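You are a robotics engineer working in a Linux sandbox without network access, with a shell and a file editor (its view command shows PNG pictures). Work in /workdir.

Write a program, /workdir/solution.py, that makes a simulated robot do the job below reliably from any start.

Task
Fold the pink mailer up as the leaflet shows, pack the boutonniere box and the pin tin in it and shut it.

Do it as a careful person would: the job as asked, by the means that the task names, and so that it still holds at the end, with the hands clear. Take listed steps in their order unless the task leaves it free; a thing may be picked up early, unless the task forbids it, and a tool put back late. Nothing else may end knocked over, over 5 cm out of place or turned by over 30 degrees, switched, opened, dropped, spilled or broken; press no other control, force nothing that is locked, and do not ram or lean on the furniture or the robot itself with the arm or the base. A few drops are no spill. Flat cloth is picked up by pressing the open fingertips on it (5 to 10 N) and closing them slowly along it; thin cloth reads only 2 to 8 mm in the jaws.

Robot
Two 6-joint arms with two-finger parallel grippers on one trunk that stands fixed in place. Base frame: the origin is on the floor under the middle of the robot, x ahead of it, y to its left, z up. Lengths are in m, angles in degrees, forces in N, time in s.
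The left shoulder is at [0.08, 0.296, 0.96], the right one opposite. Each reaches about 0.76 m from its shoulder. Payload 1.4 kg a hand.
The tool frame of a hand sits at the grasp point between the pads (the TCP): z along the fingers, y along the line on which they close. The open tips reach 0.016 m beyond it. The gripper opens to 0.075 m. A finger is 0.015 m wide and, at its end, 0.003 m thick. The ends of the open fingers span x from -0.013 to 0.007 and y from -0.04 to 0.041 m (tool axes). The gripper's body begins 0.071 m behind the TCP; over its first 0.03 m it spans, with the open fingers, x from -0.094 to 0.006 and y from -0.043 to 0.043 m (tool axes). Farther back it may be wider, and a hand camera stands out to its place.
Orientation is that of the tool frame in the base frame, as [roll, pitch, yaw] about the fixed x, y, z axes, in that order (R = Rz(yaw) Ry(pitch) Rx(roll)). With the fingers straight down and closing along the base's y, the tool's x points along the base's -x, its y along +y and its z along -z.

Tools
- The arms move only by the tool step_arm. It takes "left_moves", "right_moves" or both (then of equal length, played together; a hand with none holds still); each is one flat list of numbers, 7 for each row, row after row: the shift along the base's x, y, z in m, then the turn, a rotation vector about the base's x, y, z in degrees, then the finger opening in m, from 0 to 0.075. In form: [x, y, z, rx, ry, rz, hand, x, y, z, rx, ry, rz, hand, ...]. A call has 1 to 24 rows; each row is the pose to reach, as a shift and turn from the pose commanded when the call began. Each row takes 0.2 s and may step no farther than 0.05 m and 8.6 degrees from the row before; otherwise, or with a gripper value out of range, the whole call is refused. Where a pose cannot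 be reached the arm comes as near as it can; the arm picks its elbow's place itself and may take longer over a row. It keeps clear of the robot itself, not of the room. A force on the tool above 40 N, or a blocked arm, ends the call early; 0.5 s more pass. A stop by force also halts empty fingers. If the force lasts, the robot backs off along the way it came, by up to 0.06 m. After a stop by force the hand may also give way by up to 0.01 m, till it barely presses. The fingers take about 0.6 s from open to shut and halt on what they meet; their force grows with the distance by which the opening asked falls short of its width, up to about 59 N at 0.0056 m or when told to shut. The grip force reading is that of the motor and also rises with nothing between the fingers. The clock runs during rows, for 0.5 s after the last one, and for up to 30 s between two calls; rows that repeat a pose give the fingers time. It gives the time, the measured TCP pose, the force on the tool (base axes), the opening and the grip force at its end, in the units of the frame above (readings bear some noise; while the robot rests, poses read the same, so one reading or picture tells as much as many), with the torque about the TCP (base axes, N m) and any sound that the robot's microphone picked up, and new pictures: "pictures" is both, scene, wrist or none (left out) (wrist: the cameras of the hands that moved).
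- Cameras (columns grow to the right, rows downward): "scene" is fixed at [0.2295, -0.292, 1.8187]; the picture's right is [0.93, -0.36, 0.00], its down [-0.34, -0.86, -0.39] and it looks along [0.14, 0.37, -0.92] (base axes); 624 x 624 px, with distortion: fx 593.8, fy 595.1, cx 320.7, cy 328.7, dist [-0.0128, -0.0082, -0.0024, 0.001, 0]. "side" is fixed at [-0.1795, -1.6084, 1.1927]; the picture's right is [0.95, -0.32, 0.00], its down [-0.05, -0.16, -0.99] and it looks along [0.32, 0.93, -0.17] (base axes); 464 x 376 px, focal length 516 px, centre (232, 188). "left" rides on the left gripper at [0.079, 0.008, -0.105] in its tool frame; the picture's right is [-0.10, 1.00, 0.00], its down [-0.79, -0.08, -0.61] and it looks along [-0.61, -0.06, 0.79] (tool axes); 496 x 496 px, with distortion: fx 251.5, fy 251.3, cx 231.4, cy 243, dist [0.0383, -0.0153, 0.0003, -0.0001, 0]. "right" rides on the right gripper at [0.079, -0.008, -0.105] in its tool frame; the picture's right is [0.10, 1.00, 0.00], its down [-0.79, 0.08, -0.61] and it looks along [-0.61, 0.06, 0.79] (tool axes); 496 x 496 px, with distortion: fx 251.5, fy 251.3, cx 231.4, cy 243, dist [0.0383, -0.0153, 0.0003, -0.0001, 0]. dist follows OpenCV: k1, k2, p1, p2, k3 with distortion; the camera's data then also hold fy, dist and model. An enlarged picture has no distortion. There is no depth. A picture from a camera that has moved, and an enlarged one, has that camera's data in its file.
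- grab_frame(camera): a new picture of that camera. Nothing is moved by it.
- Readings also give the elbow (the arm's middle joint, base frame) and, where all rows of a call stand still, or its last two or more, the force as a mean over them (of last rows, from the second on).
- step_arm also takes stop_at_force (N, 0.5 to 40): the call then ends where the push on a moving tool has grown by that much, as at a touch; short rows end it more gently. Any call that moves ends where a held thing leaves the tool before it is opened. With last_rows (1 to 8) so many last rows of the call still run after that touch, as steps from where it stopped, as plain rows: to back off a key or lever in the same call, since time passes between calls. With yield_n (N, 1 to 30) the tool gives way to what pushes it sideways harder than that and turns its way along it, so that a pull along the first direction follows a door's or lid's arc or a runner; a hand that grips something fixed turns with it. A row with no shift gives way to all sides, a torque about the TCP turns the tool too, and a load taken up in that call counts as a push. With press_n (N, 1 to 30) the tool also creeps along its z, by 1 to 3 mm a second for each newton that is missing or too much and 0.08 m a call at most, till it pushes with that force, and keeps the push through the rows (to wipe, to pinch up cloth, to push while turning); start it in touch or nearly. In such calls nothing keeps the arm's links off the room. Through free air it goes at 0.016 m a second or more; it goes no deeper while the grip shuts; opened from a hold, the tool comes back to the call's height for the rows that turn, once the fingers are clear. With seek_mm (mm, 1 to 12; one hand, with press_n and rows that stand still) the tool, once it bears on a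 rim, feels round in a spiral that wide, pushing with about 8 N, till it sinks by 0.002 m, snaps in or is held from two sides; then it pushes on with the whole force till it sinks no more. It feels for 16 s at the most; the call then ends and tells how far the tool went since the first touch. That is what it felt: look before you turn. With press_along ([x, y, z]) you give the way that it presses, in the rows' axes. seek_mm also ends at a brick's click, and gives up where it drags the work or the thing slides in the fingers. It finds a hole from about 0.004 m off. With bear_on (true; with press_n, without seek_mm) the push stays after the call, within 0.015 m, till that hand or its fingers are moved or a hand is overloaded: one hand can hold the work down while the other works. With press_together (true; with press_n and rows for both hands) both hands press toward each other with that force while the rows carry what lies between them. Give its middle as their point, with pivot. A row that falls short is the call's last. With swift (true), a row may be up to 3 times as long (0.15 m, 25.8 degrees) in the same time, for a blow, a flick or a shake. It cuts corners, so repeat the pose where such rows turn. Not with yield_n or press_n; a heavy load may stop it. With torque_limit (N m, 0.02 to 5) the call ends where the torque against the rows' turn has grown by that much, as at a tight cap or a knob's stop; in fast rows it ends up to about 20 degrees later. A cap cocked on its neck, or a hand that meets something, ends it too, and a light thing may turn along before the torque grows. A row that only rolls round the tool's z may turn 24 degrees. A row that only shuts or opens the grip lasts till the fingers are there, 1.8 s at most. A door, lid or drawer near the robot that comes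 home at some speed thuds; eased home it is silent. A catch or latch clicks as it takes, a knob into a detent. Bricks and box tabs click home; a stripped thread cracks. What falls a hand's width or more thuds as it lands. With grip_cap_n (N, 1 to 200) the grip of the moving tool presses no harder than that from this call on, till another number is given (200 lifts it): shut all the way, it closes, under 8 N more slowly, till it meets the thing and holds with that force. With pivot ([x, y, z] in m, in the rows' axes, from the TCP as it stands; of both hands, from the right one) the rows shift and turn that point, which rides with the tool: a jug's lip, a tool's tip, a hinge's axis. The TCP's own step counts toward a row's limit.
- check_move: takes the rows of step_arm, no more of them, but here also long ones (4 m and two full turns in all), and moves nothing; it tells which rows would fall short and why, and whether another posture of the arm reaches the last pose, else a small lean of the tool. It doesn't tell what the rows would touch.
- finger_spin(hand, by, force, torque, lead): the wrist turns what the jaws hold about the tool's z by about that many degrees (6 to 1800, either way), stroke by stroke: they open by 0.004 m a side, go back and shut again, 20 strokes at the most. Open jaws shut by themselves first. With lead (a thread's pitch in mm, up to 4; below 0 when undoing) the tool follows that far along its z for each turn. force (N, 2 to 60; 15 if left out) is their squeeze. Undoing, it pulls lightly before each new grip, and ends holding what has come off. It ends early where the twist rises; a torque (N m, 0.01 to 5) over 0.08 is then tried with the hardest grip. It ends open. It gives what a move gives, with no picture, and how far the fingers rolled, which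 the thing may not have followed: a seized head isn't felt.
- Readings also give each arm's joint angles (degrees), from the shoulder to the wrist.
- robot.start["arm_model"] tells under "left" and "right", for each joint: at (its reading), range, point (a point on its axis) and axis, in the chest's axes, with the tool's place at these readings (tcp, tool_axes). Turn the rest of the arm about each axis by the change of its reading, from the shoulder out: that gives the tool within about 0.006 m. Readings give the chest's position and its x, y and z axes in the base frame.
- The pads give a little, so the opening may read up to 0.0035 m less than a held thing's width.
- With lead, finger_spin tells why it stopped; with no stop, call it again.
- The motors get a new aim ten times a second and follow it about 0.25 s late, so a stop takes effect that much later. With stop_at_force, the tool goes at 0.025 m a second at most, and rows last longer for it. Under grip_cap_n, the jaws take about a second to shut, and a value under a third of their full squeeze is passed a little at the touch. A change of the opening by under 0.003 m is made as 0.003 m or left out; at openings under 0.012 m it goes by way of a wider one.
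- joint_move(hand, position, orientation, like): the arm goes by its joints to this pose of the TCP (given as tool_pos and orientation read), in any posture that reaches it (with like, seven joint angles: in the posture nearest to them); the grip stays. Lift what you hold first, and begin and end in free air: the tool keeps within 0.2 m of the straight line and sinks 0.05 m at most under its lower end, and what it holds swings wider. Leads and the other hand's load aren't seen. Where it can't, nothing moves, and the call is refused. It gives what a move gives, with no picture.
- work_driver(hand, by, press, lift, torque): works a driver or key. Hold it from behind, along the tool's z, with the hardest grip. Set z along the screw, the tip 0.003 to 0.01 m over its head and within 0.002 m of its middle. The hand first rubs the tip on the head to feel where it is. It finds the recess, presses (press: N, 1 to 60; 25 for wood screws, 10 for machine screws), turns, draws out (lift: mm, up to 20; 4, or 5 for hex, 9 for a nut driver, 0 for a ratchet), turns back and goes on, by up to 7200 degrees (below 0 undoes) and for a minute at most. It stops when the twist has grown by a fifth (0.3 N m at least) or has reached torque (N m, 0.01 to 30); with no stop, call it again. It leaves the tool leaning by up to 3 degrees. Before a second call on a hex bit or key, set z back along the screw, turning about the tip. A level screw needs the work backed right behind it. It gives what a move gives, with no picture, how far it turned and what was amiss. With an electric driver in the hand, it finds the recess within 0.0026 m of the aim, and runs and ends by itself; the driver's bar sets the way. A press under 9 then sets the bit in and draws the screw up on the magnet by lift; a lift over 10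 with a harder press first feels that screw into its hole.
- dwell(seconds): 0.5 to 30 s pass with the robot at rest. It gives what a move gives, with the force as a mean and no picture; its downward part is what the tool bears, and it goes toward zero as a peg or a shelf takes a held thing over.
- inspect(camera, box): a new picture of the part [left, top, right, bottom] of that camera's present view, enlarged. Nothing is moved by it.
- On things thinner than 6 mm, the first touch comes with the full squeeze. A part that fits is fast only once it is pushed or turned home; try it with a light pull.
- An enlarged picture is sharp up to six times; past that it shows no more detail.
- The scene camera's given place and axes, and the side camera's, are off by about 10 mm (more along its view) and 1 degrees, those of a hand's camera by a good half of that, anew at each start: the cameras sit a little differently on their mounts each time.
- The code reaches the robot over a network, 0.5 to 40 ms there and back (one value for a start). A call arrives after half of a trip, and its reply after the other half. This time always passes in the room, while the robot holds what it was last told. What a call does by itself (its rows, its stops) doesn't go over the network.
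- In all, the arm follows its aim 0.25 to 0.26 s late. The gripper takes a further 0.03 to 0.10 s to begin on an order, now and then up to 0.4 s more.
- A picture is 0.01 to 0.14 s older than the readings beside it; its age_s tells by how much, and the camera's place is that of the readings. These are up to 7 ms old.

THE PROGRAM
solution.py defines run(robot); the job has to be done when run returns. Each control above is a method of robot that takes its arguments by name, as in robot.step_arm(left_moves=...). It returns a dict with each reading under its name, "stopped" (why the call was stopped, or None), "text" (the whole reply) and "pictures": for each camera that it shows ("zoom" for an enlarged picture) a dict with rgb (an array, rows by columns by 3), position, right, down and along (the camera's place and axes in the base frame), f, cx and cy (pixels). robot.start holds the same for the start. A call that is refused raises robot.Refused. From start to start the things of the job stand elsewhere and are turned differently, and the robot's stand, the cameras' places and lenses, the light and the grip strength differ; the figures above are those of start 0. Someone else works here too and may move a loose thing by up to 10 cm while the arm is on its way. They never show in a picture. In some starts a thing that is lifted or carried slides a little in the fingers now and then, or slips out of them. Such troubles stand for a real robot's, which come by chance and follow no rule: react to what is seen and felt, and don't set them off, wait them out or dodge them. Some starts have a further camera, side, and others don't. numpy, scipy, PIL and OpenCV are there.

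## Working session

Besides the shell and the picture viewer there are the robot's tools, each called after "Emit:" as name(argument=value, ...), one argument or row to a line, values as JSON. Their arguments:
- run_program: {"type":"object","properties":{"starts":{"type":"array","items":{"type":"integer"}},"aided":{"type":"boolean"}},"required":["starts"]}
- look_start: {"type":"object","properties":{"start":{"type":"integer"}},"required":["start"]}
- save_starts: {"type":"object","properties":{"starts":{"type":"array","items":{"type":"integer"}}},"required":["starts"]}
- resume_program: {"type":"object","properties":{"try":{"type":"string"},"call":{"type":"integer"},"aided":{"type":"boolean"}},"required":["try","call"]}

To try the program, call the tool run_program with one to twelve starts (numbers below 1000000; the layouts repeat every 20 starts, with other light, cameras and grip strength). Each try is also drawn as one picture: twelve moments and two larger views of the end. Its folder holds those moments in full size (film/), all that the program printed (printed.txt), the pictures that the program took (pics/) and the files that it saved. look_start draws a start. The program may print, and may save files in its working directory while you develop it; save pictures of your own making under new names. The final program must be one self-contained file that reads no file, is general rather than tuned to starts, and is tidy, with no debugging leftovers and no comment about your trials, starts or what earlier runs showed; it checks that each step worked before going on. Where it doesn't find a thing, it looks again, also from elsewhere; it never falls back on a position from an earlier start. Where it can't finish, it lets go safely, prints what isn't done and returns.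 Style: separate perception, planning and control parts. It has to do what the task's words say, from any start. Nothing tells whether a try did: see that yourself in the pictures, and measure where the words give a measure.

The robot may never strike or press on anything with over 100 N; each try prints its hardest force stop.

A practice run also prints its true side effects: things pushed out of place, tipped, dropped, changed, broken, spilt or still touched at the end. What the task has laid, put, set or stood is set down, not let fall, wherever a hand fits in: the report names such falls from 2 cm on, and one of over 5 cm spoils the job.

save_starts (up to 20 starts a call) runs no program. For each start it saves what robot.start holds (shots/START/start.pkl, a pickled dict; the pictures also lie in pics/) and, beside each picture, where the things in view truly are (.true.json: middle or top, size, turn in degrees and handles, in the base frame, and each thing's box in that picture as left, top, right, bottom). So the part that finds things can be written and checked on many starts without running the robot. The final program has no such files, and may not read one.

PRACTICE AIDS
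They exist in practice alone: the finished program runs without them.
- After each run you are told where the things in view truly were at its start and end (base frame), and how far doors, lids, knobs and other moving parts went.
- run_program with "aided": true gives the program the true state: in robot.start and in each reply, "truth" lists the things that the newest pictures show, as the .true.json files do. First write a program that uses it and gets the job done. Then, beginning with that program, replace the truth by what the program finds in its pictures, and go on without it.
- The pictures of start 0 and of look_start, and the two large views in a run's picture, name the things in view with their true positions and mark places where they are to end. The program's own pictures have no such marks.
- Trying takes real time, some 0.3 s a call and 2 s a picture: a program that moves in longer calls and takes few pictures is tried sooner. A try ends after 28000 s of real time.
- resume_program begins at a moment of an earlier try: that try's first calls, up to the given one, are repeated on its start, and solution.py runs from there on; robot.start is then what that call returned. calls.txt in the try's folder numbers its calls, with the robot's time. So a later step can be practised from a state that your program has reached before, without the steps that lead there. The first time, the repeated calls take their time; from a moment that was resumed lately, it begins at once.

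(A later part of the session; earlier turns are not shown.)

Emit:
run_program(
  starts=[1],
  aided=true,
)

```text
start 1: the program ran to its end; ended at 0 s after 7 calls; force stops 0; side effects: none; picture: runs/002_start1/film.png
truly, at the start (base frame, m): pink mailer middle [0.412, 0.027, 0.731], turned -53.0 degrees; boutonniere box middle [0.647, -0.196, 0.742], turned -101.0 degrees; pink mailer inside top [0.416, 0.03, 0.733], turned -53.0 degrees; pin tin middle [0.509, 0.418, 0.739], turned -42.0 degrees; pink mailer left inner wall middle [0.296, 0.18, 0.731], turned to 0.0 degrees (shut 90.0, open 0.0); pink mailer left wall top middle [0.317, 0.152, 0.731], turned to 0.0 degrees (shut 90.0, open 0.0); pink mailer left outer wall middle [0.339, 0.123, 0.731], turned to -0.0 degrees (shut 90.0, open 0.0); pink mailer left back ear middle [0.415, 0.168, 0.731], turned to 0.0 degrees (shut 90.0, open 0.0); pink mailer left lid wing middle [0.491, 0.215, 0.731], turned to 0.0 degrees (shut 90.0, open 0.0); pink mailer left front ear middle [0.276, 0.061, 0.731], turned to -0.0 degrees (shut 90.0, open 0.0); short cream rose middle [0.296, 0.483, 0.808], turned -90.0 degrees; short cream rose middle [0.386, 0.483, 0.808], turned -90.0 degrees; pink mailer back wall middle [0.483, 0.082, 0.731], turned to -0.0 degrees (shut 90.0, open 0.0); pink mailer lid middle [0.552, 0.135, 0.731], turned to -0.0 degrees (shut 90.0, open 0.0); pink mailer front wall middle [0.342, -0.027, 0.731], turned to 0.0 degrees (shut 90.0, open 0.0); pink mailer tuck flap middle [0.619, 0.186, 0.731], turned to -0.0 degrees (shut 90.0, open 0.0)
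truly, at the end (base frame, m): pink mailer middle [0.412, 0.027, 0.731], turned -53.0 degrees; boutonniere box middle [0.647, -0.196, 0.742], turned -101.0 degrees; pink mailer inside top [0.416, 0.03, 0.733], turned -53.0 degrees; pin tin middle [0.509, 0.418, 0.739], turned -42.0 degrees; pink mailer left inner wall middle [0.296, 0.18, 0.731], turned to 0.0 degrees (shut 90.0, open 0.0); pink mailer left wall top middle [0.317, 0.152, 0.731], turned to 0.0 degrees (shut 90.0, open 0.0); pink mailer left outer wall middle [0.339, 0.123, 0.731], turned to -0.0 degrees (shut 90.0, open 0.0); pink mailer left back ear middle [0.415, 0.168, 0.731], turned to 0.0 degrees (shut 90.0, open 0.0); pink mailer left lid wing middle [0.491, 0.215, 0.731], turned to 0.0 degrees (shut 90.0, open 0.0); pink mailer left front ear middle [0.276, 0.061, 0.731], turned to -0.0 degrees (shut 90.0, open 0.0); short cream rose middle [0.296, 0.483, 0.808], turned -90.0 degrees; short cream rose middle [0.386, 0.483, 0.808], turned -90.0 degrees; pink mailer back wall middle [0.483, 0.082, 0.731], turned to -0.0 degrees (shut 90.0, open 0.0); pink mailer lid middle [0.552, 0.135, 0.731], turned to -0.0 degrees (shut 90.0, open 0.0); pink mailer front wall middle [0.342, -0.027, 0.731], turned to 0.0 degrees (shut 90.0, open 0.0); pink mailer tuck flap middle [0.619, 0.186, 0.731], turned to -0.0 degrees (shut 90.0, open 0.0)
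truly, parts that move: pink mailer left inner wall turns from 90 (shut) to 0 (open) degrees: 0 at the start, 0 to 0 on the way, 0 at the end; pink mailer left wall top turns from 90 (shut) to 0 (open) degrees: 0 at the start, 0 to 0 on the way, 0 at the end; pink mailer left outer wall turns from 90 (shut) to 0 (open) degrees: -0 at the start, -0 to -0 on the way, -0 at the end; pink mailer left back ear turns from 90 (shut) to 0 (open) degrees: 0 at the start, 0 to 0 on the way, 0 at the end; pink mailer left lid wing turns from 90 (shut) to 0 (open) degrees: 0 at the start, 0 to 0 on the way, 0 at the end; pink mailer left front ear turns from 90 (shut) to 0 (open) degrees: -0 at the start, -0 to -0 on the way, -0 at the end; pink mailer back wall turns from 90 (shut) to 0 (open) degrees: -0 at the start, -0 to -0 on the way, -0 at the end; pink mailer lid turns from 90 (shut) to 0 (open) degrees: -0 at the start, -0 to -0 on the way, -0 at the end
size': [0.132, 0.086], 'yaw': -53.0}
{'name': 'pin tin', 'centre': [0.509, 0.418, 0.739], 'size': [0.048, 0.048, 0.018], 'yaw': -42.0, 'tilt': 0, 'foot_top_z': [0.73, 0.748]}
{'name': 'pink mailer left inner wall', 'centre': [0.296, 0.18, 0.731], 'handles': [[0.281, 0.199, 0.731]], 'moves': 'turns', 'axis': [0.79, 0.61, 0.0], 'pivot': [0.315, 0.155, 0.731], 'now': 0.0, 'shut_open': [90.0, 0.0]}
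{'name': 'pink mailer left wall top', 'centre': [0.317, 0.152, 0.731], 'moves': 'turns', 'axis': [0.79, 0.61, 0.0], 'pivot': [0.319, 0.149, 0.731], 'now': 0.0, 'shut_open': [90.0, 0.0]}
{'name': 'pink mailer left outer wall', 'centre': [0.339, 0.123, 0.731], 'moves': 'turns', 'axis': [0.79, 0.61, 0.0], 'pivot': [0.359, 0.098, 0.731], 'now': -0.0, 'shut_open': [90.0, 0.0]}
{'name': 'pink mailer left back ear', 'centre': [0.415, 0.168, 0.731], 'handles': [[0.4, 0.181, 0.731]], 'moves': 'turns', 'axis': [0.79, 0.61, 0.0], 'pivot': [0.432, 0.149, 0.731], 'now': 0.0, 'shut_open': [90.0, 0.0]}
{'name': 'pink mailer left lid wing', 'centre': [0.491, 0.215, 0.731], 'handles': [[0.485, 0.241, 0.731]], 'moves': 'turns', 'axis': [0.79, 0.61, 0.0], 'pivot': [0.504, 0.195, 0.731], 'now': 0.0, 'shut_open': [90.0, 0.0]}
{'name': 'pink mailer left front ear', 'centre': [0.276, 0.061, 0.731], 'handles': [[0.267, 0.079, 0.731]], 'moves': 'turns', 'axis': [0.79, 0.61, 0.0], 'pivot': [0.289, 0.04, 0.731], 'now': -0.0, 'shut_open': [90.0, 0.0]}
{'name': 'short cream rose', 'centre': [0.296, 0.483, 0.808], 'size': [0.046, 0.046, 0.14], 'yaw': -90.0, 'tilt': 1, 'foot_top_z': [0.737, 0.879]}
{'name': 'short cream rose', 'centre': [0.386, 0.483, 0.808], 'size': [0.046, 0.046, 0.14], 'yaw': -90.0, 'tilt': 1, 'foot_top_z': [0.737, 0.879]}
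{'name': 'pink mailer back wall', 'centre': [0.483, 0.082, 0.731], 'moves': 'turns', 'axis': [0.61, -0.79, 0.0], 'pivot': [0.457, 0.062, 0.731], 'now': -0.0, 'shut_open': [90.0, 0.0]}
{'name': 'pink mailer lid', 'centre': [0.552, 0.135, 0.731], 'moves': 'turns', 'axis': [0.61, -0.79, 0.0], 'pivot': [0.509, 0.101, 0.731], 'now': -0.0, 'shut_open': [90.0, 0.0]}
{'name': 'pink mailer front wall', 'centre': [0.342, -0.027, 0.731], 'moves': 'turns', 'axis': [-0.61, 0.79, 0.0], 'pivot': [0.368, -0.007, 0.731], 'now': 0.0, 'shut_open': [90.0, 0.0]}
{'name': 'pink mailer tuck flap', 'centre': [0.619, 0.186, 0.731], 'handles': [[0.636, 0.198, 0.731]], 'moves': 'turns', 'axis': [0.61, -0.79, 0.0], 'pivot': [0.596, 0.168, 0.731], 'now': -0.0, 'shut_open': [90.0, 0.0]}
```

```bash
cd /workdir; ls -R runs/002_start1; cat runs/002_start1/printed.txt | head -30; cat runs/002_start1/calls.txt
```

```text
runs/002_start1:
calls.txt
film
film.png
pics
printed.txt
solution.py

runs/002_start1/film:
00_0s.png
01_0s.png
02_0s.png
03_0s.png
04_0s.png
05_0s.png
06_0s.png
07_0s.png
08_0s.png
09_0s.png
10_0s.png
11_0s.png

runs/002_start1/pics:
000_left.json
000_left.png
000_right.json
000_right.png
000_scene.json
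000_scene.png
000_side.json
000_side.png
001_zoom.json
001_zoom.png
002_zoom.json
002_zoom.png
003_zoom.json
003_zoom.png
004_zoom.json
004_zoom.png
005_zoom.json
005_zoom.png
006_zoom.json
006_zoom.png
007_scene.json
007_scene.png
['Refused', '__class__', '__delattr__', '__dict__', '__dir__', '__doc__', '__eq__', '__firstlineno__', '__format__', '__ge__', '__getattr__', '__getattribute__', '__getstate__', '__gt__', '__hash__', '__init__', '__init_subclass__', '__le__', '__lt__', '__module__', '__ne__', '__new__', '__reduce__', '__reduce_ex__', '__repr__', '__setattr__', '__sizeof__', '__static_attributes__', '__str__', '__subclasshook__', '__weakref__', '_answer', '_n', 'start']
2.59 times; it has an f, cx and cy of its own
{'position': array([0.0977, 0.004 , 2.1439]), 'right': array([-0.0758, -0.9971,  0.    ]), 'down': array([-0.9617,  0.0731, -0.2643]), 'along': array([ 0.2635, -0.02  , -0.9644]), 'f': 1719.2, 'cx': 496.1, 'cy': 735.8, 'age_s': 0.094, 'rgb': (624, 624, 3)}
[
{
"name": "pink mailer",
"centre": [
0.412,
0.027,
0.731
],
"size": [
0.176,
0.113,
0.003
],
"yaw": -53.0,
"tilt": 0,
"foot_top_z": [
0.73,
0.733
]
},
{
"name": "boutonniere box",
"centre": [
0.647,
taken
{'name': 'pink mailer', 'centre': [0.412, 0.027, 0.731], 'size': [0.176, 0.113, 0.003], 'yaw': -53.0, 'tilt': 0, 'foot_top_z': [0.73, 0.733]}
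{'name': 'boutonniere box', 'centre': [0.647, -0.196, 0.742], 'size': [0.09, 0.046, 0.024], 'yaw': -101.0, 'tilt': 0, 'foot_top_z': [0.73, 0.754]}
1 0.1 s inspect
2 0.1 s inspect
3 0.1 s inspect
4 0.1 s inspect
5 0.1 s inspect
6 0.2 s inspect
7 0.2 s grab_frame
```

View /workdir/runs/002_start1/pics/001_zoom.png

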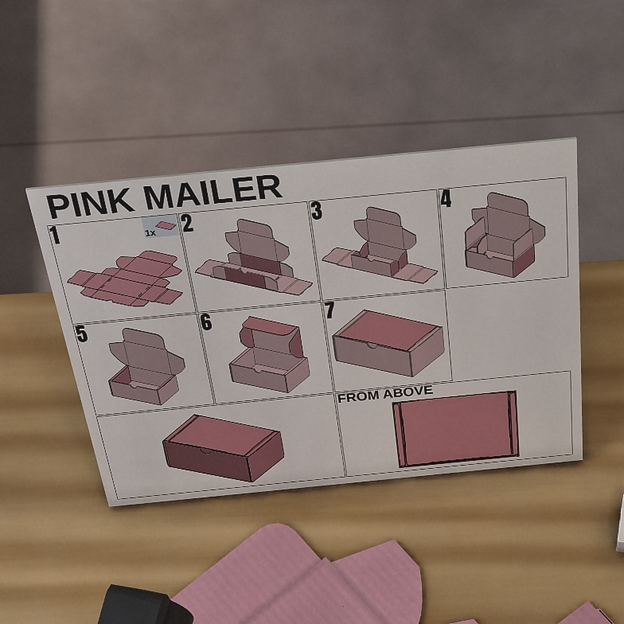

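```bash
cd /workdir; python3 -c "
from PIL import Image
W=Image.new('RGB',(624*2,624*2))
for i in range(4):
    W.paste(Image.open(f'runs/002_start1/pics/00{i+2}_zoom.png'),(624*(i%2),624*(i//2)))
W.save('v/a.png')"
```

```text
(no output)
```

View /workdir/v/a.png

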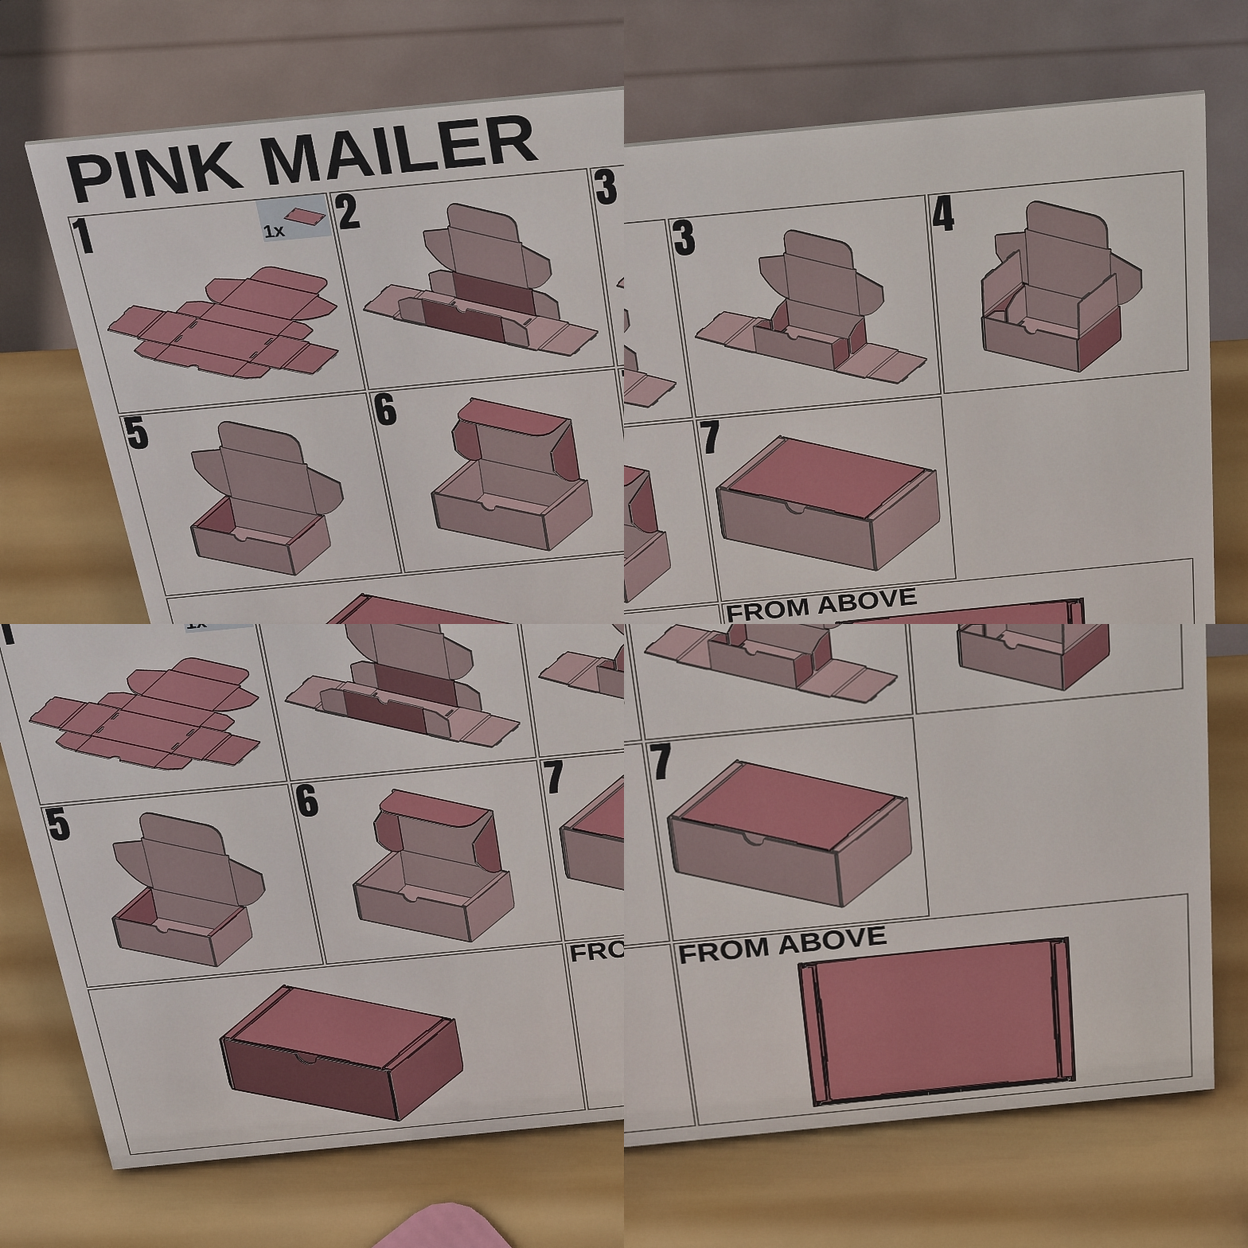

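View /workdir/runs/002_start1/pics/006_zoom.png

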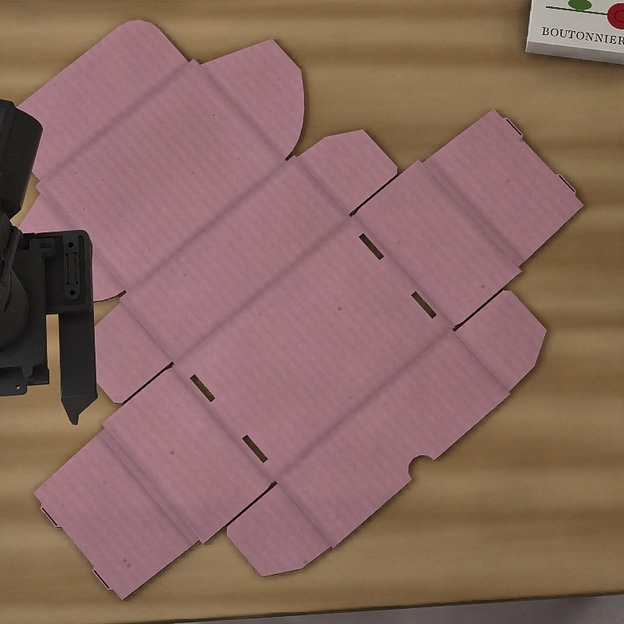

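View /workdir/runs/002_start1/film.png

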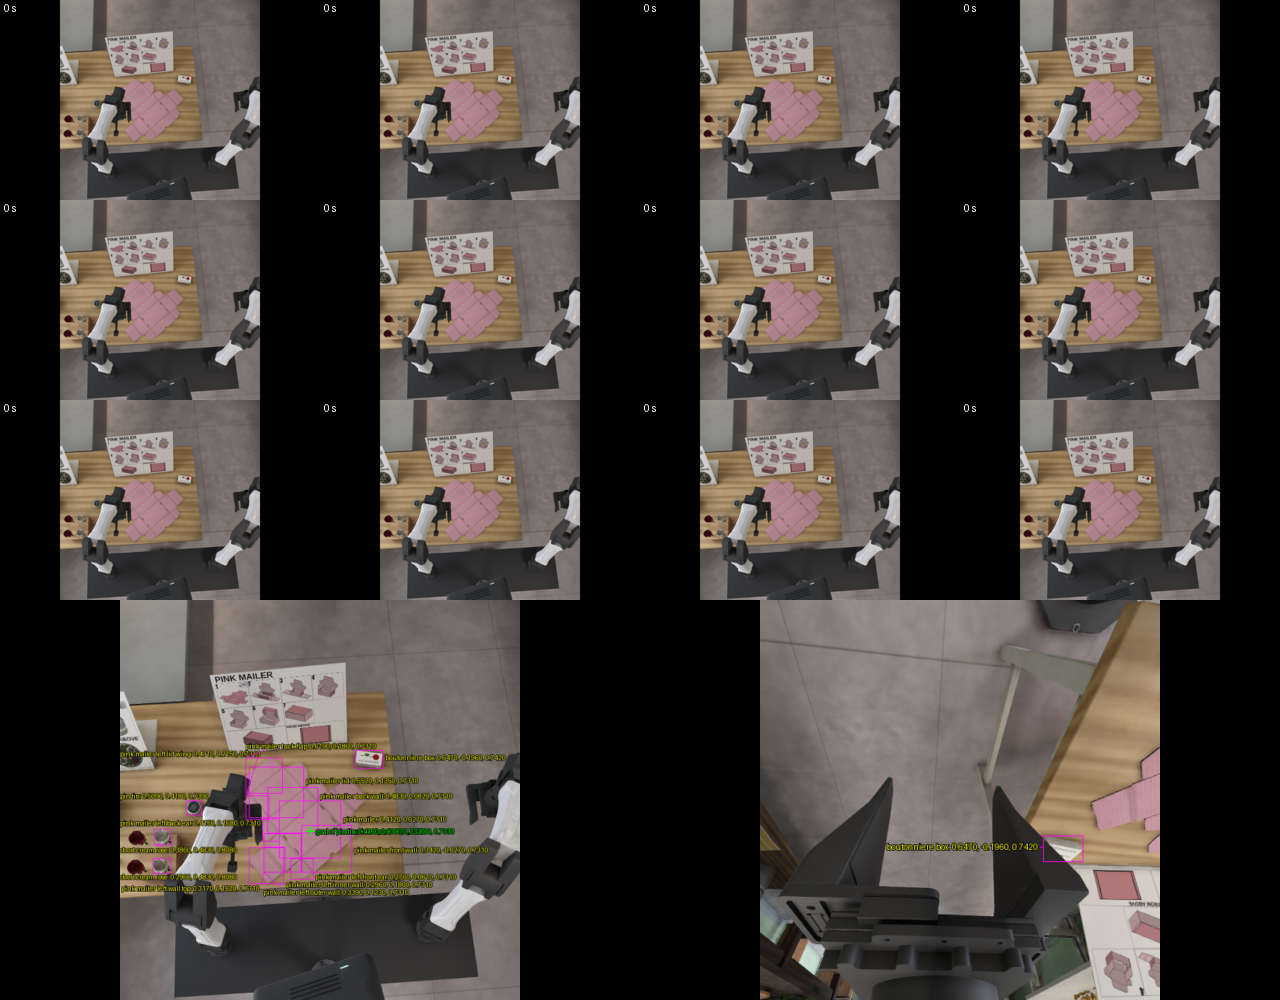

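```bash
cd /workdir; python3 -c "
from PIL import Image
W=Image.new('RGB',(464*4,376*2))
for i in range(8):
    W.paste(Image.open(f'shots/{i+1}/pics/000_side.png'),(464*(i%4),376*(i//4)))
W.save('v/a.png')
import pickle
for i in range(20):
    s=pickle.load(open(f'shots/{i}/start.pkl','rb')); p=s['pictures']['side']; print(i,p['position'],p['f'],s['left_tool_pos'],s['right_tool_pos'],s['pictures']['left']['f'],s['pictures']['left']['rgb'].shape)
"
```

```text
0 [-0.1795 -1.6084  1.1927] 516.5 [0.3137, 0.242, 0.9417] [0.382, -0.4339, 0.941] 251.5 (496, 496, 3)
1 [0.0675 1.1399 1.3154] 516.5 [0.3337, 0.2128, 0.9417] [0.3545, -0.4905, 0.9416] 251.5 (496, 496, 3)
2 [ 0.3392 -0.8717  1.0585] 516.5 [0.2982, 0.558, 0.9424] [0.2783, -0.4346, 1.0009] 251.5 (496, 496, 3)
3 [-0.0155 -0.8834  1.0383] 516.5 [0.366, 0.148, 0.9419] [0.3332, -0.5217, 0.9423] 251.5 (496, 496, 3)
4 [ 0.1669 -0.6465  1.1184] 485.6 [0.2308, 0.4971, 0.9724] [0.2709, -0.0443, 0.9685] 251.5 (496, 496, 3)
5 [ 0.2679 -1.1789  1.2072] 516.5 [0.3212, 0.286, 0.9415] [0.3021, -0.393, 0.966] 251.5 (496, 496, 3)
6 [-0.01   -0.7876  1.1351] 516.5 [0.2028, 0.518, 0.9932] [0.3828, -0.4326, 0.9413] 251.5 (496, 496, 3)
7 [-0.1602  0.8051  1.2576] 506.7 [0.2563, 0.5894, 0.9431] [0.3789, -0.4434, 0.942] 251.5 (496, 496, 3)
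8 [ 0.1711 -0.788   1.1079] 516.5 [0.2774, 0.4362, 0.9797] [0.3283, -0.2192, 0.9417] 251.5 (496, 496, 3)
9 [0.1289 0.8674 1.2149] 439.9 [0.3399, 0.2625, 0.9762] [0.2984, -0.3982, 0.9866] 251.5 (496, 496, 3)
10 [-0.0211 -0.6887  1.2561] 429.7 [0.299, 0.5557, 0.9432] [0.3203, -0.0942, 0.9432] 251.5 (496, 496, 3)
11 [ 0.1188 -0.7492  1.0501] 516.5 [0.2541, 0.4702, 0.9678] [0.2622, -0.0804, 0.9905] 251.5 (496, 496, 3)
12 [-0.2028  0.7524  1.1959] 470.0 [0.2465, 0.5962, 0.9419] [0.2995, -0.3934, 0.9629] 251.5 (496, 496, 3)
13 [ 0.3865 -0.7951  1.2259] 432.2 [0.2711, 0.4439, 0.9718] [0.3617, -0.1585, 0.942] 251.5 (496, 496, 3)
14 [ 0.0402 -0.7749  1.054 ] 516.5 [0.2937, 0.3004, 0.9417] [0.3857, -0.426, 0.9411] 251.5 (496, 496, 3)
15 [ 0.7964 -0.9922  1.2716] 516.5 [0.2973, 0.1543, 1.0128] [0.3603, -0.1617, 0.9421] 251.5 (496, 496, 3)
16 [ 0.0345 -0.7351  1.0558] 457.6 [0.3114, 0.5462, 0.943] [0.3188, -0.1019, 0.942] 251.5 (496, 496, 3)
17 [0.7815 0.749  1.1076] 409.2 [0.2442, 0.4802, 1.0013] [0.2753, -0.4415, 1.0129] 251.5 (496, 496, 3)
18 [0.019  0.8535 1.1671] 493.8 [0.3221, 0.2295, 0.9766] [0.272, -0.042, 0.9735] 251.5 (496, 496, 3)
19 [0.0559 0.7628 1.0861] 507.1 [0.3299, 0.2156, 0.9925] [0.37, -0.4581, 0.9398] 251.5 (496, 496, 3)
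```

View /workdir/v/a.png

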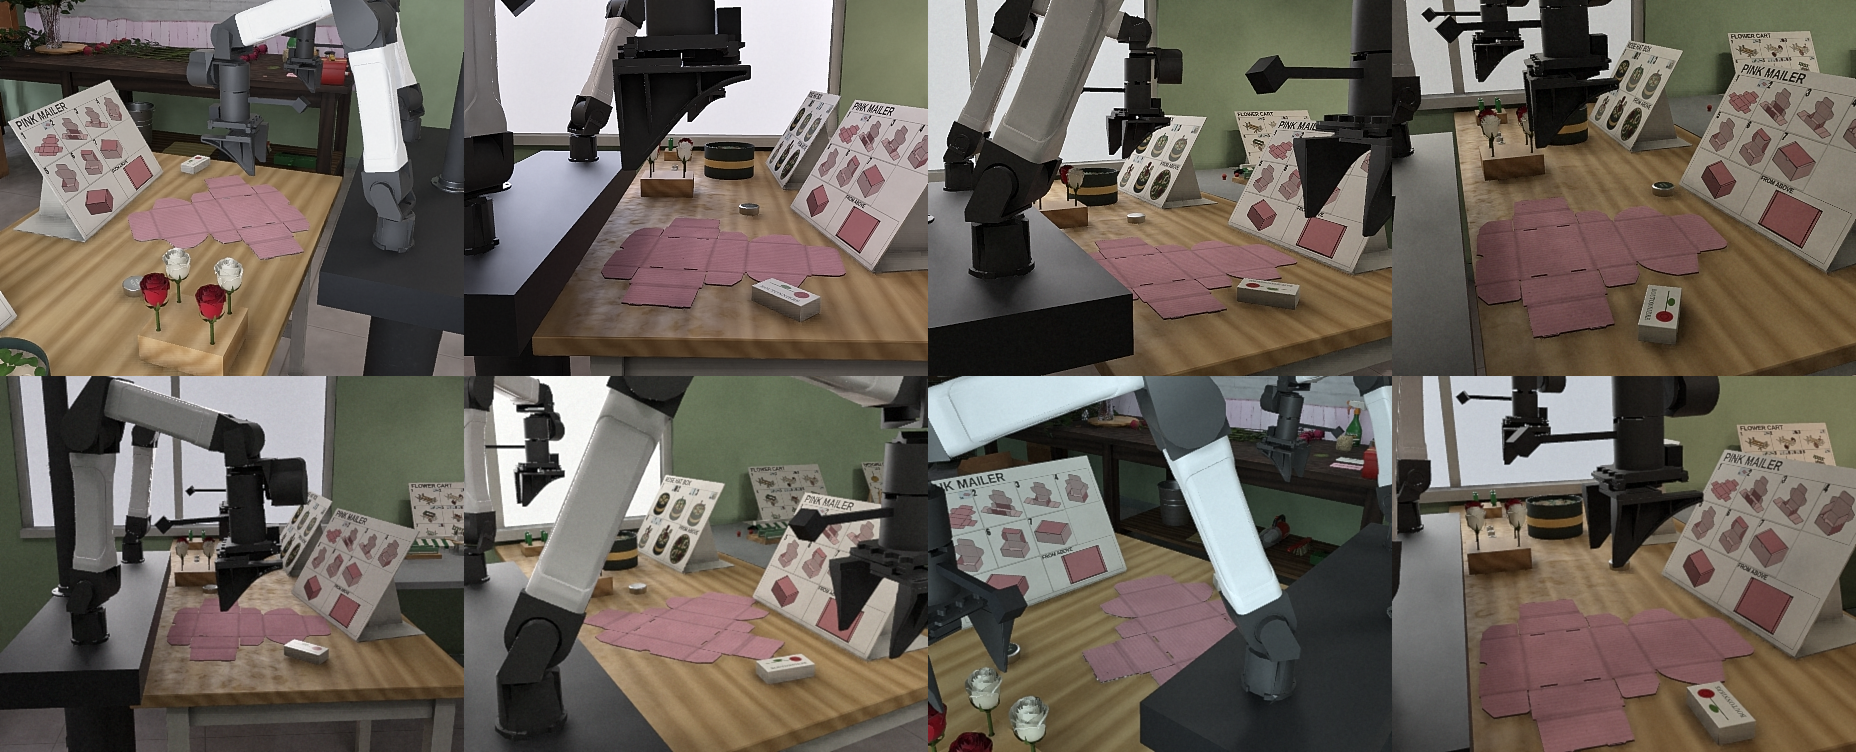

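```bash
cd /workdir
cat > lib.py <<'EOF'
import numpy as np, pickle, time
from scipy.spatial.transform import Rotation as Rot
def rv(v): return Rot.from_rotvec(np.radians(v)).as_matrix()
def Rx(a): return rv([a,0,0])
def Ry(a): return rv([0,a,0])
def Rz(a): return rv([0,0,a])
def rpy(o): return Rot.from_euler('xyz',o,degrees=True).as_matrix()
def torpy(R): return Rot.from_matrix(R).as_euler('xyz',degrees=True)
def logR(R): return np.degrees(Rot.from_matrix(R).as_rotvec())
DOWN=np.diag([-1.,1,-1])
J=[0,1,3,4,5,6]
class Kin:
    def __init__(s,start,side):
        m=start['arm_model'][side]
        s.q0=np.array(m['at'])[J]; s.lim=np.array(m['range'])[J]
        s.P=np.array(m['point'])[J]+[0,0,0.96]; s.A=np.array(m['axis'])[J]; s.A/=np.linalg.norm(s.A,axis=1)[:,None]
        s.p0=np.array(m['tcp'])+[0,0,0.96]; s.R0=Rot.from_matrix(np.array(m['tool_axes']).T).as_matrix()
    def fk(s,q,full=False):
        R=np.eye(3); t=np.zeros(3); Ps=[];As=[];Ts=[]
        for i in range(6):
            Ps.append(R@s.P[i]+t); As.append(R@s.A[i])
            Ri=rv(s.A[i]*(q[i]-s.q0[i]))
            t=t+R@(s.P[i]-Ri@s.P[i]); R=R@Ri; Ts.append((R,t))
        if full: return R@s.p0+t,R@s.R0,np.array(Ps),np.array(As),Ts
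        return R@s.p0+t,R@s.R0
    def ik(s,p,R,q=None):
        q=np.array(s.q0 if q is None else q,float)
        for it in range(60):
            pp,RR,Ps,As,_=s.fk(q,True)
            e=np.r_[p-pp,0.2*np.radians(logR(R@RR.T))]
            if np.linalg.norm(e)<1e-4: break
            Jm=np.vstack([np.cross(As,pp-Ps).T,0.2*As.T])
            dq=np.degrees(np.linalg.solve(Jm.T@Jm+1e-5*np.eye(6),Jm.T@e))
            dq*=min(1,20/np.abs(dq).max())
            q=np.clip(q+dq,s.lim[:,0],s.lim[:,1])
        return q,np.linalg.norm(e)
class Bot:
    def __init__(s,robot,cmd=None):
        s.r=robot; s.last=robot.start; s.log=[]
        s.cmd=cmd or {h:[np.array(s.last[h+'_tool_pos']),rpy(s.last[h+'_orientation']),min(0.075,s.last[h+'_width'])] for h in ('left','right')}
    def pose(s,h): return np.array(s.last[h+'_tool_pos']),rpy(s.last[h+'_orientation'])
    def dense(s,h,way,step,ang):
        p,R,w=s.cmd[h]; out=[]
        for (p1,R1,w1) in way:
            p1=p if p1 is None else np.array(p1,float); R1=R if R1 is None else R1; w1=w if w1 is None else w1
            d=logR(R1@R.T); n=max(1,int(np.ceil(max(np.linalg.norm(p1-p)/step,np.linalg.norm(d)/ang))))
            for k in range(1,n+1): out.append((p+(p1-p)*k/n,rv(d*k/n)@R,w+(w1-w)*k/n))
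            p,R,w=p1,R1,w1
        return out
    def go(s,left=None,right=None,step=0.04,ang=8,pictures=None,**kw):
        D={h:s.dense(h,w,step,ang) for h,w in (('left',left),('right',right)) if w}
        n=max(len(d) for d in D.values())
        for h in D: D[h]+= [D[h][-1]]*(n-len(D[h]))
        for i in range(0,n,24):
            a={}
            for h in D:
                p,R,w=s.cmd[h]
                a[h+'_moves']=[float(x) for (p1,R1,w1) in D[h][i:i+24] for x in (*(p1-p),*logR(R1@R.T),min(0.075,max(0,w1)))]
            if pictures and i+24>=n: a['pictures']=pictures
            r=s.r.step_arm(**a,**kw); s.last=r
            for h in D: s.cmd[h]=list(D[h][i:i+24][-1])
            if r['stopped']:
                print('STOP',r['stopped'])
                for h in D: s.cmd[h][0],s.cmd[h][1]=s.pose(h)
                break
        return r
    def show(s,h,tag=''):
        p,R=s.pose(h); c=s.cmd[h]
        print(tag,h,'t',s.last['t'],'p',np.round(p,4),'err',np.round((p-c[0])*1000,1),'rot',np.round(logR(R@c[1].T),1),'F',s.last[h+'_wrist_force'],'w',s.last[h+'_width'],'g',s.last[h+'_grip_force'])
def truth(r): return {t['name'].replace('pink mailer ',''):t for t in r.get('truth',[])}
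EOF
cat > solution.py <<'EOF'
import sys,os; sys.path.insert(0,'/workdir')
from lib import *
def run(robot):
    print(os.getcwd())
    b=Bot(robot)
    t0=time.time()
    r=b.go(left=[([0.35,0.35,1.05],DOWN,None)],right=[([0.35,-0.35,1.05],DOWN,None)]); b.show('left'); b.show('right'); print(r['text']); print(r.keys(), 'truth' in r, time.time()-t0)
    robot.inspect(camera='scene',box=[100,220,400,520])
    r=b.go(left=[([0.42,0.0,0.95],DOWN,None)],pictures='wrist'); b.show('left'); print(time.time()-t0)
    r=b.go(left=[([0.36,0.0,0.80],DOWN,None)],pictures='wrist'); b.show('left')
    r=b.go(left=[([0.36,0.35,1.0],DOWN,None)],right=[([0.36,-0.25,0.85],DOWN,None)]); b.show('right')
    for yaw in (0,-90,-45,45):
        r=b.go(right=[(None,Rz(yaw)@DOWN,0.075 if yaw else 0.0)]); b.show('right')
        s=robot.start['pictures']['side']; d=b.pose('right')[0]+[0,0,0.06]-s['position']
        u=s['cx']+s['f']*(d@s['right'])/(d@s['along']); v=s['cy']+s['f']*(d@s['down'])/(d@s['along'])
        z=robot.inspect(camera='side',box=[int(u-100),int(v-110),int(u+100),int(v+90)])
        robot.inspect(camera='right',box=[130,160,330,360])
    print(time.time()-t0)
EOF
```

```text
(no output)
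```

Emit:
run_program(
  starts=[3],
  aided=true,
)

```text
start 3: the program ran to its end; ended at 17 s after 17 calls; force stops 0; side effects: none; picture: runs/003_start3/film.png
truly, at the start (base frame, m): pink mailer middle [0.357, -0.023, 0.731], turned -95.0 degrees; boutonniere box middle [0.467, -0.245, 0.742], turned 132.0 degrees; pink mailer inside top [0.361, -0.023, 0.733], turned -95.0 degrees; pin tin middle [0.489, 0.353, 0.739], turned 49.0 degrees; pink mailer left wall top middle [0.371, 0.134, 0.731], turned to 0.0 degrees (shut 90.0, open 0.0); pink mailer left inner wall middle [0.374, 0.169, 0.731], turned to 0.0 degrees (shut 90.0, open 0.0); pink mailer left outer wall middle [0.368, 0.098, 0.731], turned to -0.0 degrees (shut 90.0, open 0.0); pink mailer left front ear middle [0.279, 0.095, 0.731], turned to -0.0 degrees (shut 90.0, open 0.0); pink mailer left back ear middle [0.454, 0.079, 0.731], turned to 0.0 degrees (shut 90.0, open 0.0); short cream rose middle [0.336, 0.383, 0.808], turned -90.0 degrees; short cream rose middle [0.246, 0.383, 0.808], turned -90.0 degrees; pink mailer front wall middle [0.269, -0.015, 0.731], turned to 0.0 degrees (shut 90.0, open 0.0); pink mailer left lid wing middle [0.542, 0.062, 0.731], turned to 0.0 degrees (shut 90.0, open 0.0); pink mailer back wall middle [0.446, -0.031, 0.731], turned to -0.0 degrees (shut 90.0, open 0.0); short red rose middle [0.336, 0.459, 0.808], turned -90.0 degrees; pink mailer lid middle [0.533, -0.038, 0.731], turned to -0.0 degrees (shut 90.0, open 0.0)
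truly, at the end (base frame, m): pink mailer middle [0.357, -0.023, 0.731], turned -95.0 degrees; boutonniere box middle [0.467, -0.245, 0.742], turned 132.0 degrees; pink mailer inside top [0.361, -0.023, 0.733], turned -95.0 degrees; pin tin middle [0.489, 0.353, 0.739], turned 49.0 degrees; pink mailer right inner wall middle [0.34, -0.214, 0.731], turned to 0.0 degrees (shut 90.0, open 0.0); pink mailer right wall top middle [0.343, -0.179, 0.731], turned to 0.0 degrees (shut 90.0, open 0.0); short cream rose middle [0.336, 0.383, 0.808], turned -90.0 degrees; short red rose middle [0.336, 0.459, 0.808], turned -90.0 degrees; pink mailer right outer wall middle [0.346, -0.143, 0.731], turned to -0.0 degrees (shut 90.0, open 0.0); short cream rose middle [0.246, 0.383, 0.808], turned -90.0 degrees; short red rose middle [0.246, 0.459, 0.808], turned -90.0 degrees; pink mailer right back ear middle [0.434, -0.14, 0.731], turned to 0.0 degrees (shut 90.0, open 0.0); pink mailer right front ear middle [0.26, -0.124, 0.731], turned to -0.0 degrees (shut 90.0, open 0.0); pink mailer right lid wing middle [0.524, -0.139, 0.731], turned to 0.0 degrees (shut 90.0, open 0.0); rose rack middle [0.29, 0.422, 0.755], turned -90.0 degrees; pink mailer back wall middle [0.446, -0.031, 0.731], turned to -0.0 degrees (shut 90.0, open 0.0)
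truly, parts that move: pink mailer left wall top turns from 90 (shut) to 0 (open) degrees: 0 at the start, 0 to 0 on the way, 0 at the end; pink mailer left inner wall turns from 90 (shut) to 0 (open) degrees: 0 at the start, 0 to 0 on the way, 0 at the end; pink mailer left outer wall turns from 90 (shut) to 0 (open) degrees: -0 at the start, -0 to -0 on the way, -0 at the end; pink mailer left front ear turns from 90 (shut) to 0 (open) degrees: -0 at the start, -0 to -0 on the way, -0 at the end; pink mailer left back ear turns from 90 (shut) to 0 (open) degrees: 0 at the start, 0 to 0 on the way, 0 at the end; pink mailer front wall turns from 90 (shut) to 0 (open) degrees: 0 at the start, 0 to 0 on the way, 0 at the end; pink mailer left lid wing turns from 90 (shut) to 0 (open) degrees: 0 at the start, 0 to 0 on the way, 0 at the end; pink mailer back wall turns from 90 (shut) to 0 (open) degrees: -0 at the start, -0 to -0 on the way, -0 at the end
7, 0.2, -0.3]
left_torque: [0.01, -0.03, 0.0]
left_width: 0.075
left_grip_force: 0.0
left_joint angles: [-2.2, 15.3, 0.0, 77.1, 87.5, 90.1, -2.0]
left_elbow: [0.1502, 0.3029, 1.2149]
left hand out of reach, approached as far as the arm can: row 5 (row 5: joint 4 at its end (1 is at the shoulder); short by 0.009 m and 0.0 degrees)
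right_tool_pos: [0.347, -0.3864, 1.023]
right_orientation: [-179.9, -0.1, -179.8]
right_wrist_force: [-0.5, 1.5, -0.5]
right_torque: [0.05, 0.0, 0.02]
right_width: 0.075
right_grip_force: 0.1
right_joint angles: [-14.6, 16.5, 0.0, 75.7, 87.8, 90.2, -14.7]
right_elbow: [0.152, -0.324, 1.2131]
right hand out of reach, approached as far as the arm can: row 5 (row 5: joint 4 at its end (1 is at the shoulder); short by 0.011 m and 0.0 degrees)
left joints allow a turn about the tool's z of: [120.0, -120.0]
right joints allow a turn about the tool's z of: [140.0, -100.0]
chest position: [0.0002, 0.0001, 0.96]
chest axes: [[1.0, 0.0001, 0.0], [-0.0001, 1.0, 0.0], [0.0, 0.0, 1.0]]
dict_keys(['stopped', 'text', 't', 'left_tool_pos', 'left_orientation', 'left_wrist_force', 'left_torque', 'left_width', 'left_grip_force', 'left_joint angles', 'left_elbow', 'left hand out of reach, approached as far as the arm can', 'right_tool_pos', 'right_orientation', 'right_wrist_force', 'right_torque', 'right_width', 'right_grip_force', 'right_joint angles', 'right_elbow', 'right hand out of reach, approached as far as the arm can', "left joints allow a turn about the tool's z of", "right joints allow a turn about the tool's z of", 'chest position', 'chest axes', 'truth', 'pictures']) True 1.7124948501586914
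 left t 4.0 p [0.4088 0.0409 0.9454] err [-11.2  40.9  -4.6] rot [-0.7 -1.  -0.1] F [4.3, -1.8, 1.4] w 0.075 g 0.1
5.688366651535034
 left t 5.5 p [0.3446 0.0422 0.8018] err [-15.4  42.2   1.8] rot [-0.5 -0.5 -0.1] F [0.3, 0.1, 1.0] w 0.075 g 0.1
 right t 8.3 p [ 0.356  -0.2825  0.8273] err [ -4.  -32.5 -22.7] rot [ 0.1 -0.2  0.4] F [-0.6, -0.8, 0.5] w 0.075 g 0.0
 right t 9.4 p [ 0.3558 -0.2829  0.8261] err [ -4.2 -32.9 -23.9] rot [-0.1 -0.1  0.1] F [2.0, 0.1, 0.7] w 0.0 g 41.5
 right t 12.3 p [ 0.3534 -0.2859  0.8252] err [ -6.6 -35.9 -24.8] rot [-0.2  0.5  0.5] F [0.9, 0.2, -0.9] w 0.075 g 0.0
 right t 14.1 p [ 0.356  -0.2866  0.8263] err [ -4.  -36.6 -23.7] rot [-0.3 -0.3 -0.4] F [-0.8, 0.3, 0.3] w 0.075 g 0.1
 right t 17.1 p [ 0.3535 -0.2874  0.8253] err [ -6.5 -37.4 -24.7] rot [ 0.1  0.1 -0.3] F [1.8, 0.2, -0.9] w 0.075 g 0.0
25.465019464492798
```

```bash
cd /workdir; head -12 runs/003_start3/printed.txt; ls runs/003_start3/pics/*.png; cat > mont.py <<'EOF'
import sys
from PIL import Image, ImageDraw
out=sys.argv[1]; cols=int(sys.argv[2]); size=int(sys.argv[3]); fs=sys.argv[4:]
rows=(len(fs)+cols-1)//cols
W=Image.new('RGB',(size*cols,size*rows))
for i,f in enumerate(fs):
    im=Image.open(f).convert('RGB'); s=size/max(im.size); im=im.resize((int(im.size[0]*s),int(im.size[1]*s)),Image.LANCZOS)
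    ImageDraw.Draw(im).text((3,3),f.split('/')[-1],fill=(255,255,0))
    W.paste(im,(size*(i%cols),size*(i//cols)))
W.save(out)
EOF
cd runs/003_start3/pics; python3 /workdir/mont.py /workdir/v/a.png 4 464 $(ls *.png | grep -v ^000)
```

```text
/workdir/runs/003_start3
 left t 1.7 p [0.3533 0.3129 1.024 ] err [  3.3 -37.1 -26. ] rot [ 0.1 -0.2  0.2] F [-0.7, 0.2, -0.3] w 0.075 g 0.0
 right t 1.7 p [ 0.347  -0.3864  1.023 ] err [ -3.  -36.4 -27. ] rot [-0.1  0.1  0.2] F [-0.5, 1.5, -0.5] w 0.075 g 0.1
t: 1.7
left_tool_pos: [0.3533, 0.3129, 1.024]
left_orientation: [179.9, 0.2, -179.8]
left_wrist_force: [-0.7, 0.2, -0.3]
left_torque: [0.01, -0.03, 0.0]
left_width: 0.075
left_grip_force: 0.0
left_joint angles: [-2.2, 15.3, 0.0, 77.1, 87.5, 90.1, -2.0]
left_elbow: [0.1502, 0.3029, 1.2149]
runs/003_start3/pics/000_left.png
runs/003_start3/pics/000_right.png
runs/003_start3/pics/000_scene.png
runs/003_start3/pics/000_side.png
runs/003_start3/pics/002_zoom.png
runs/003_start3/pics/003_left.png
runs/003_start3/pics/004_left.png
runs/003_start3/pics/008_zoom.png
runs/003_start3/pics/009_zoom.png
runs/003_start3/pics/012_zoom.png
runs/003_start3/pics/013_zoom.png
runs/003_start3/pics/015_zoom.png
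runs/003_start3/pics/016_zoom.png
runs/003_start3/pics/018_zoom.png
runs/003_start3/pics/019_zoom.png
```

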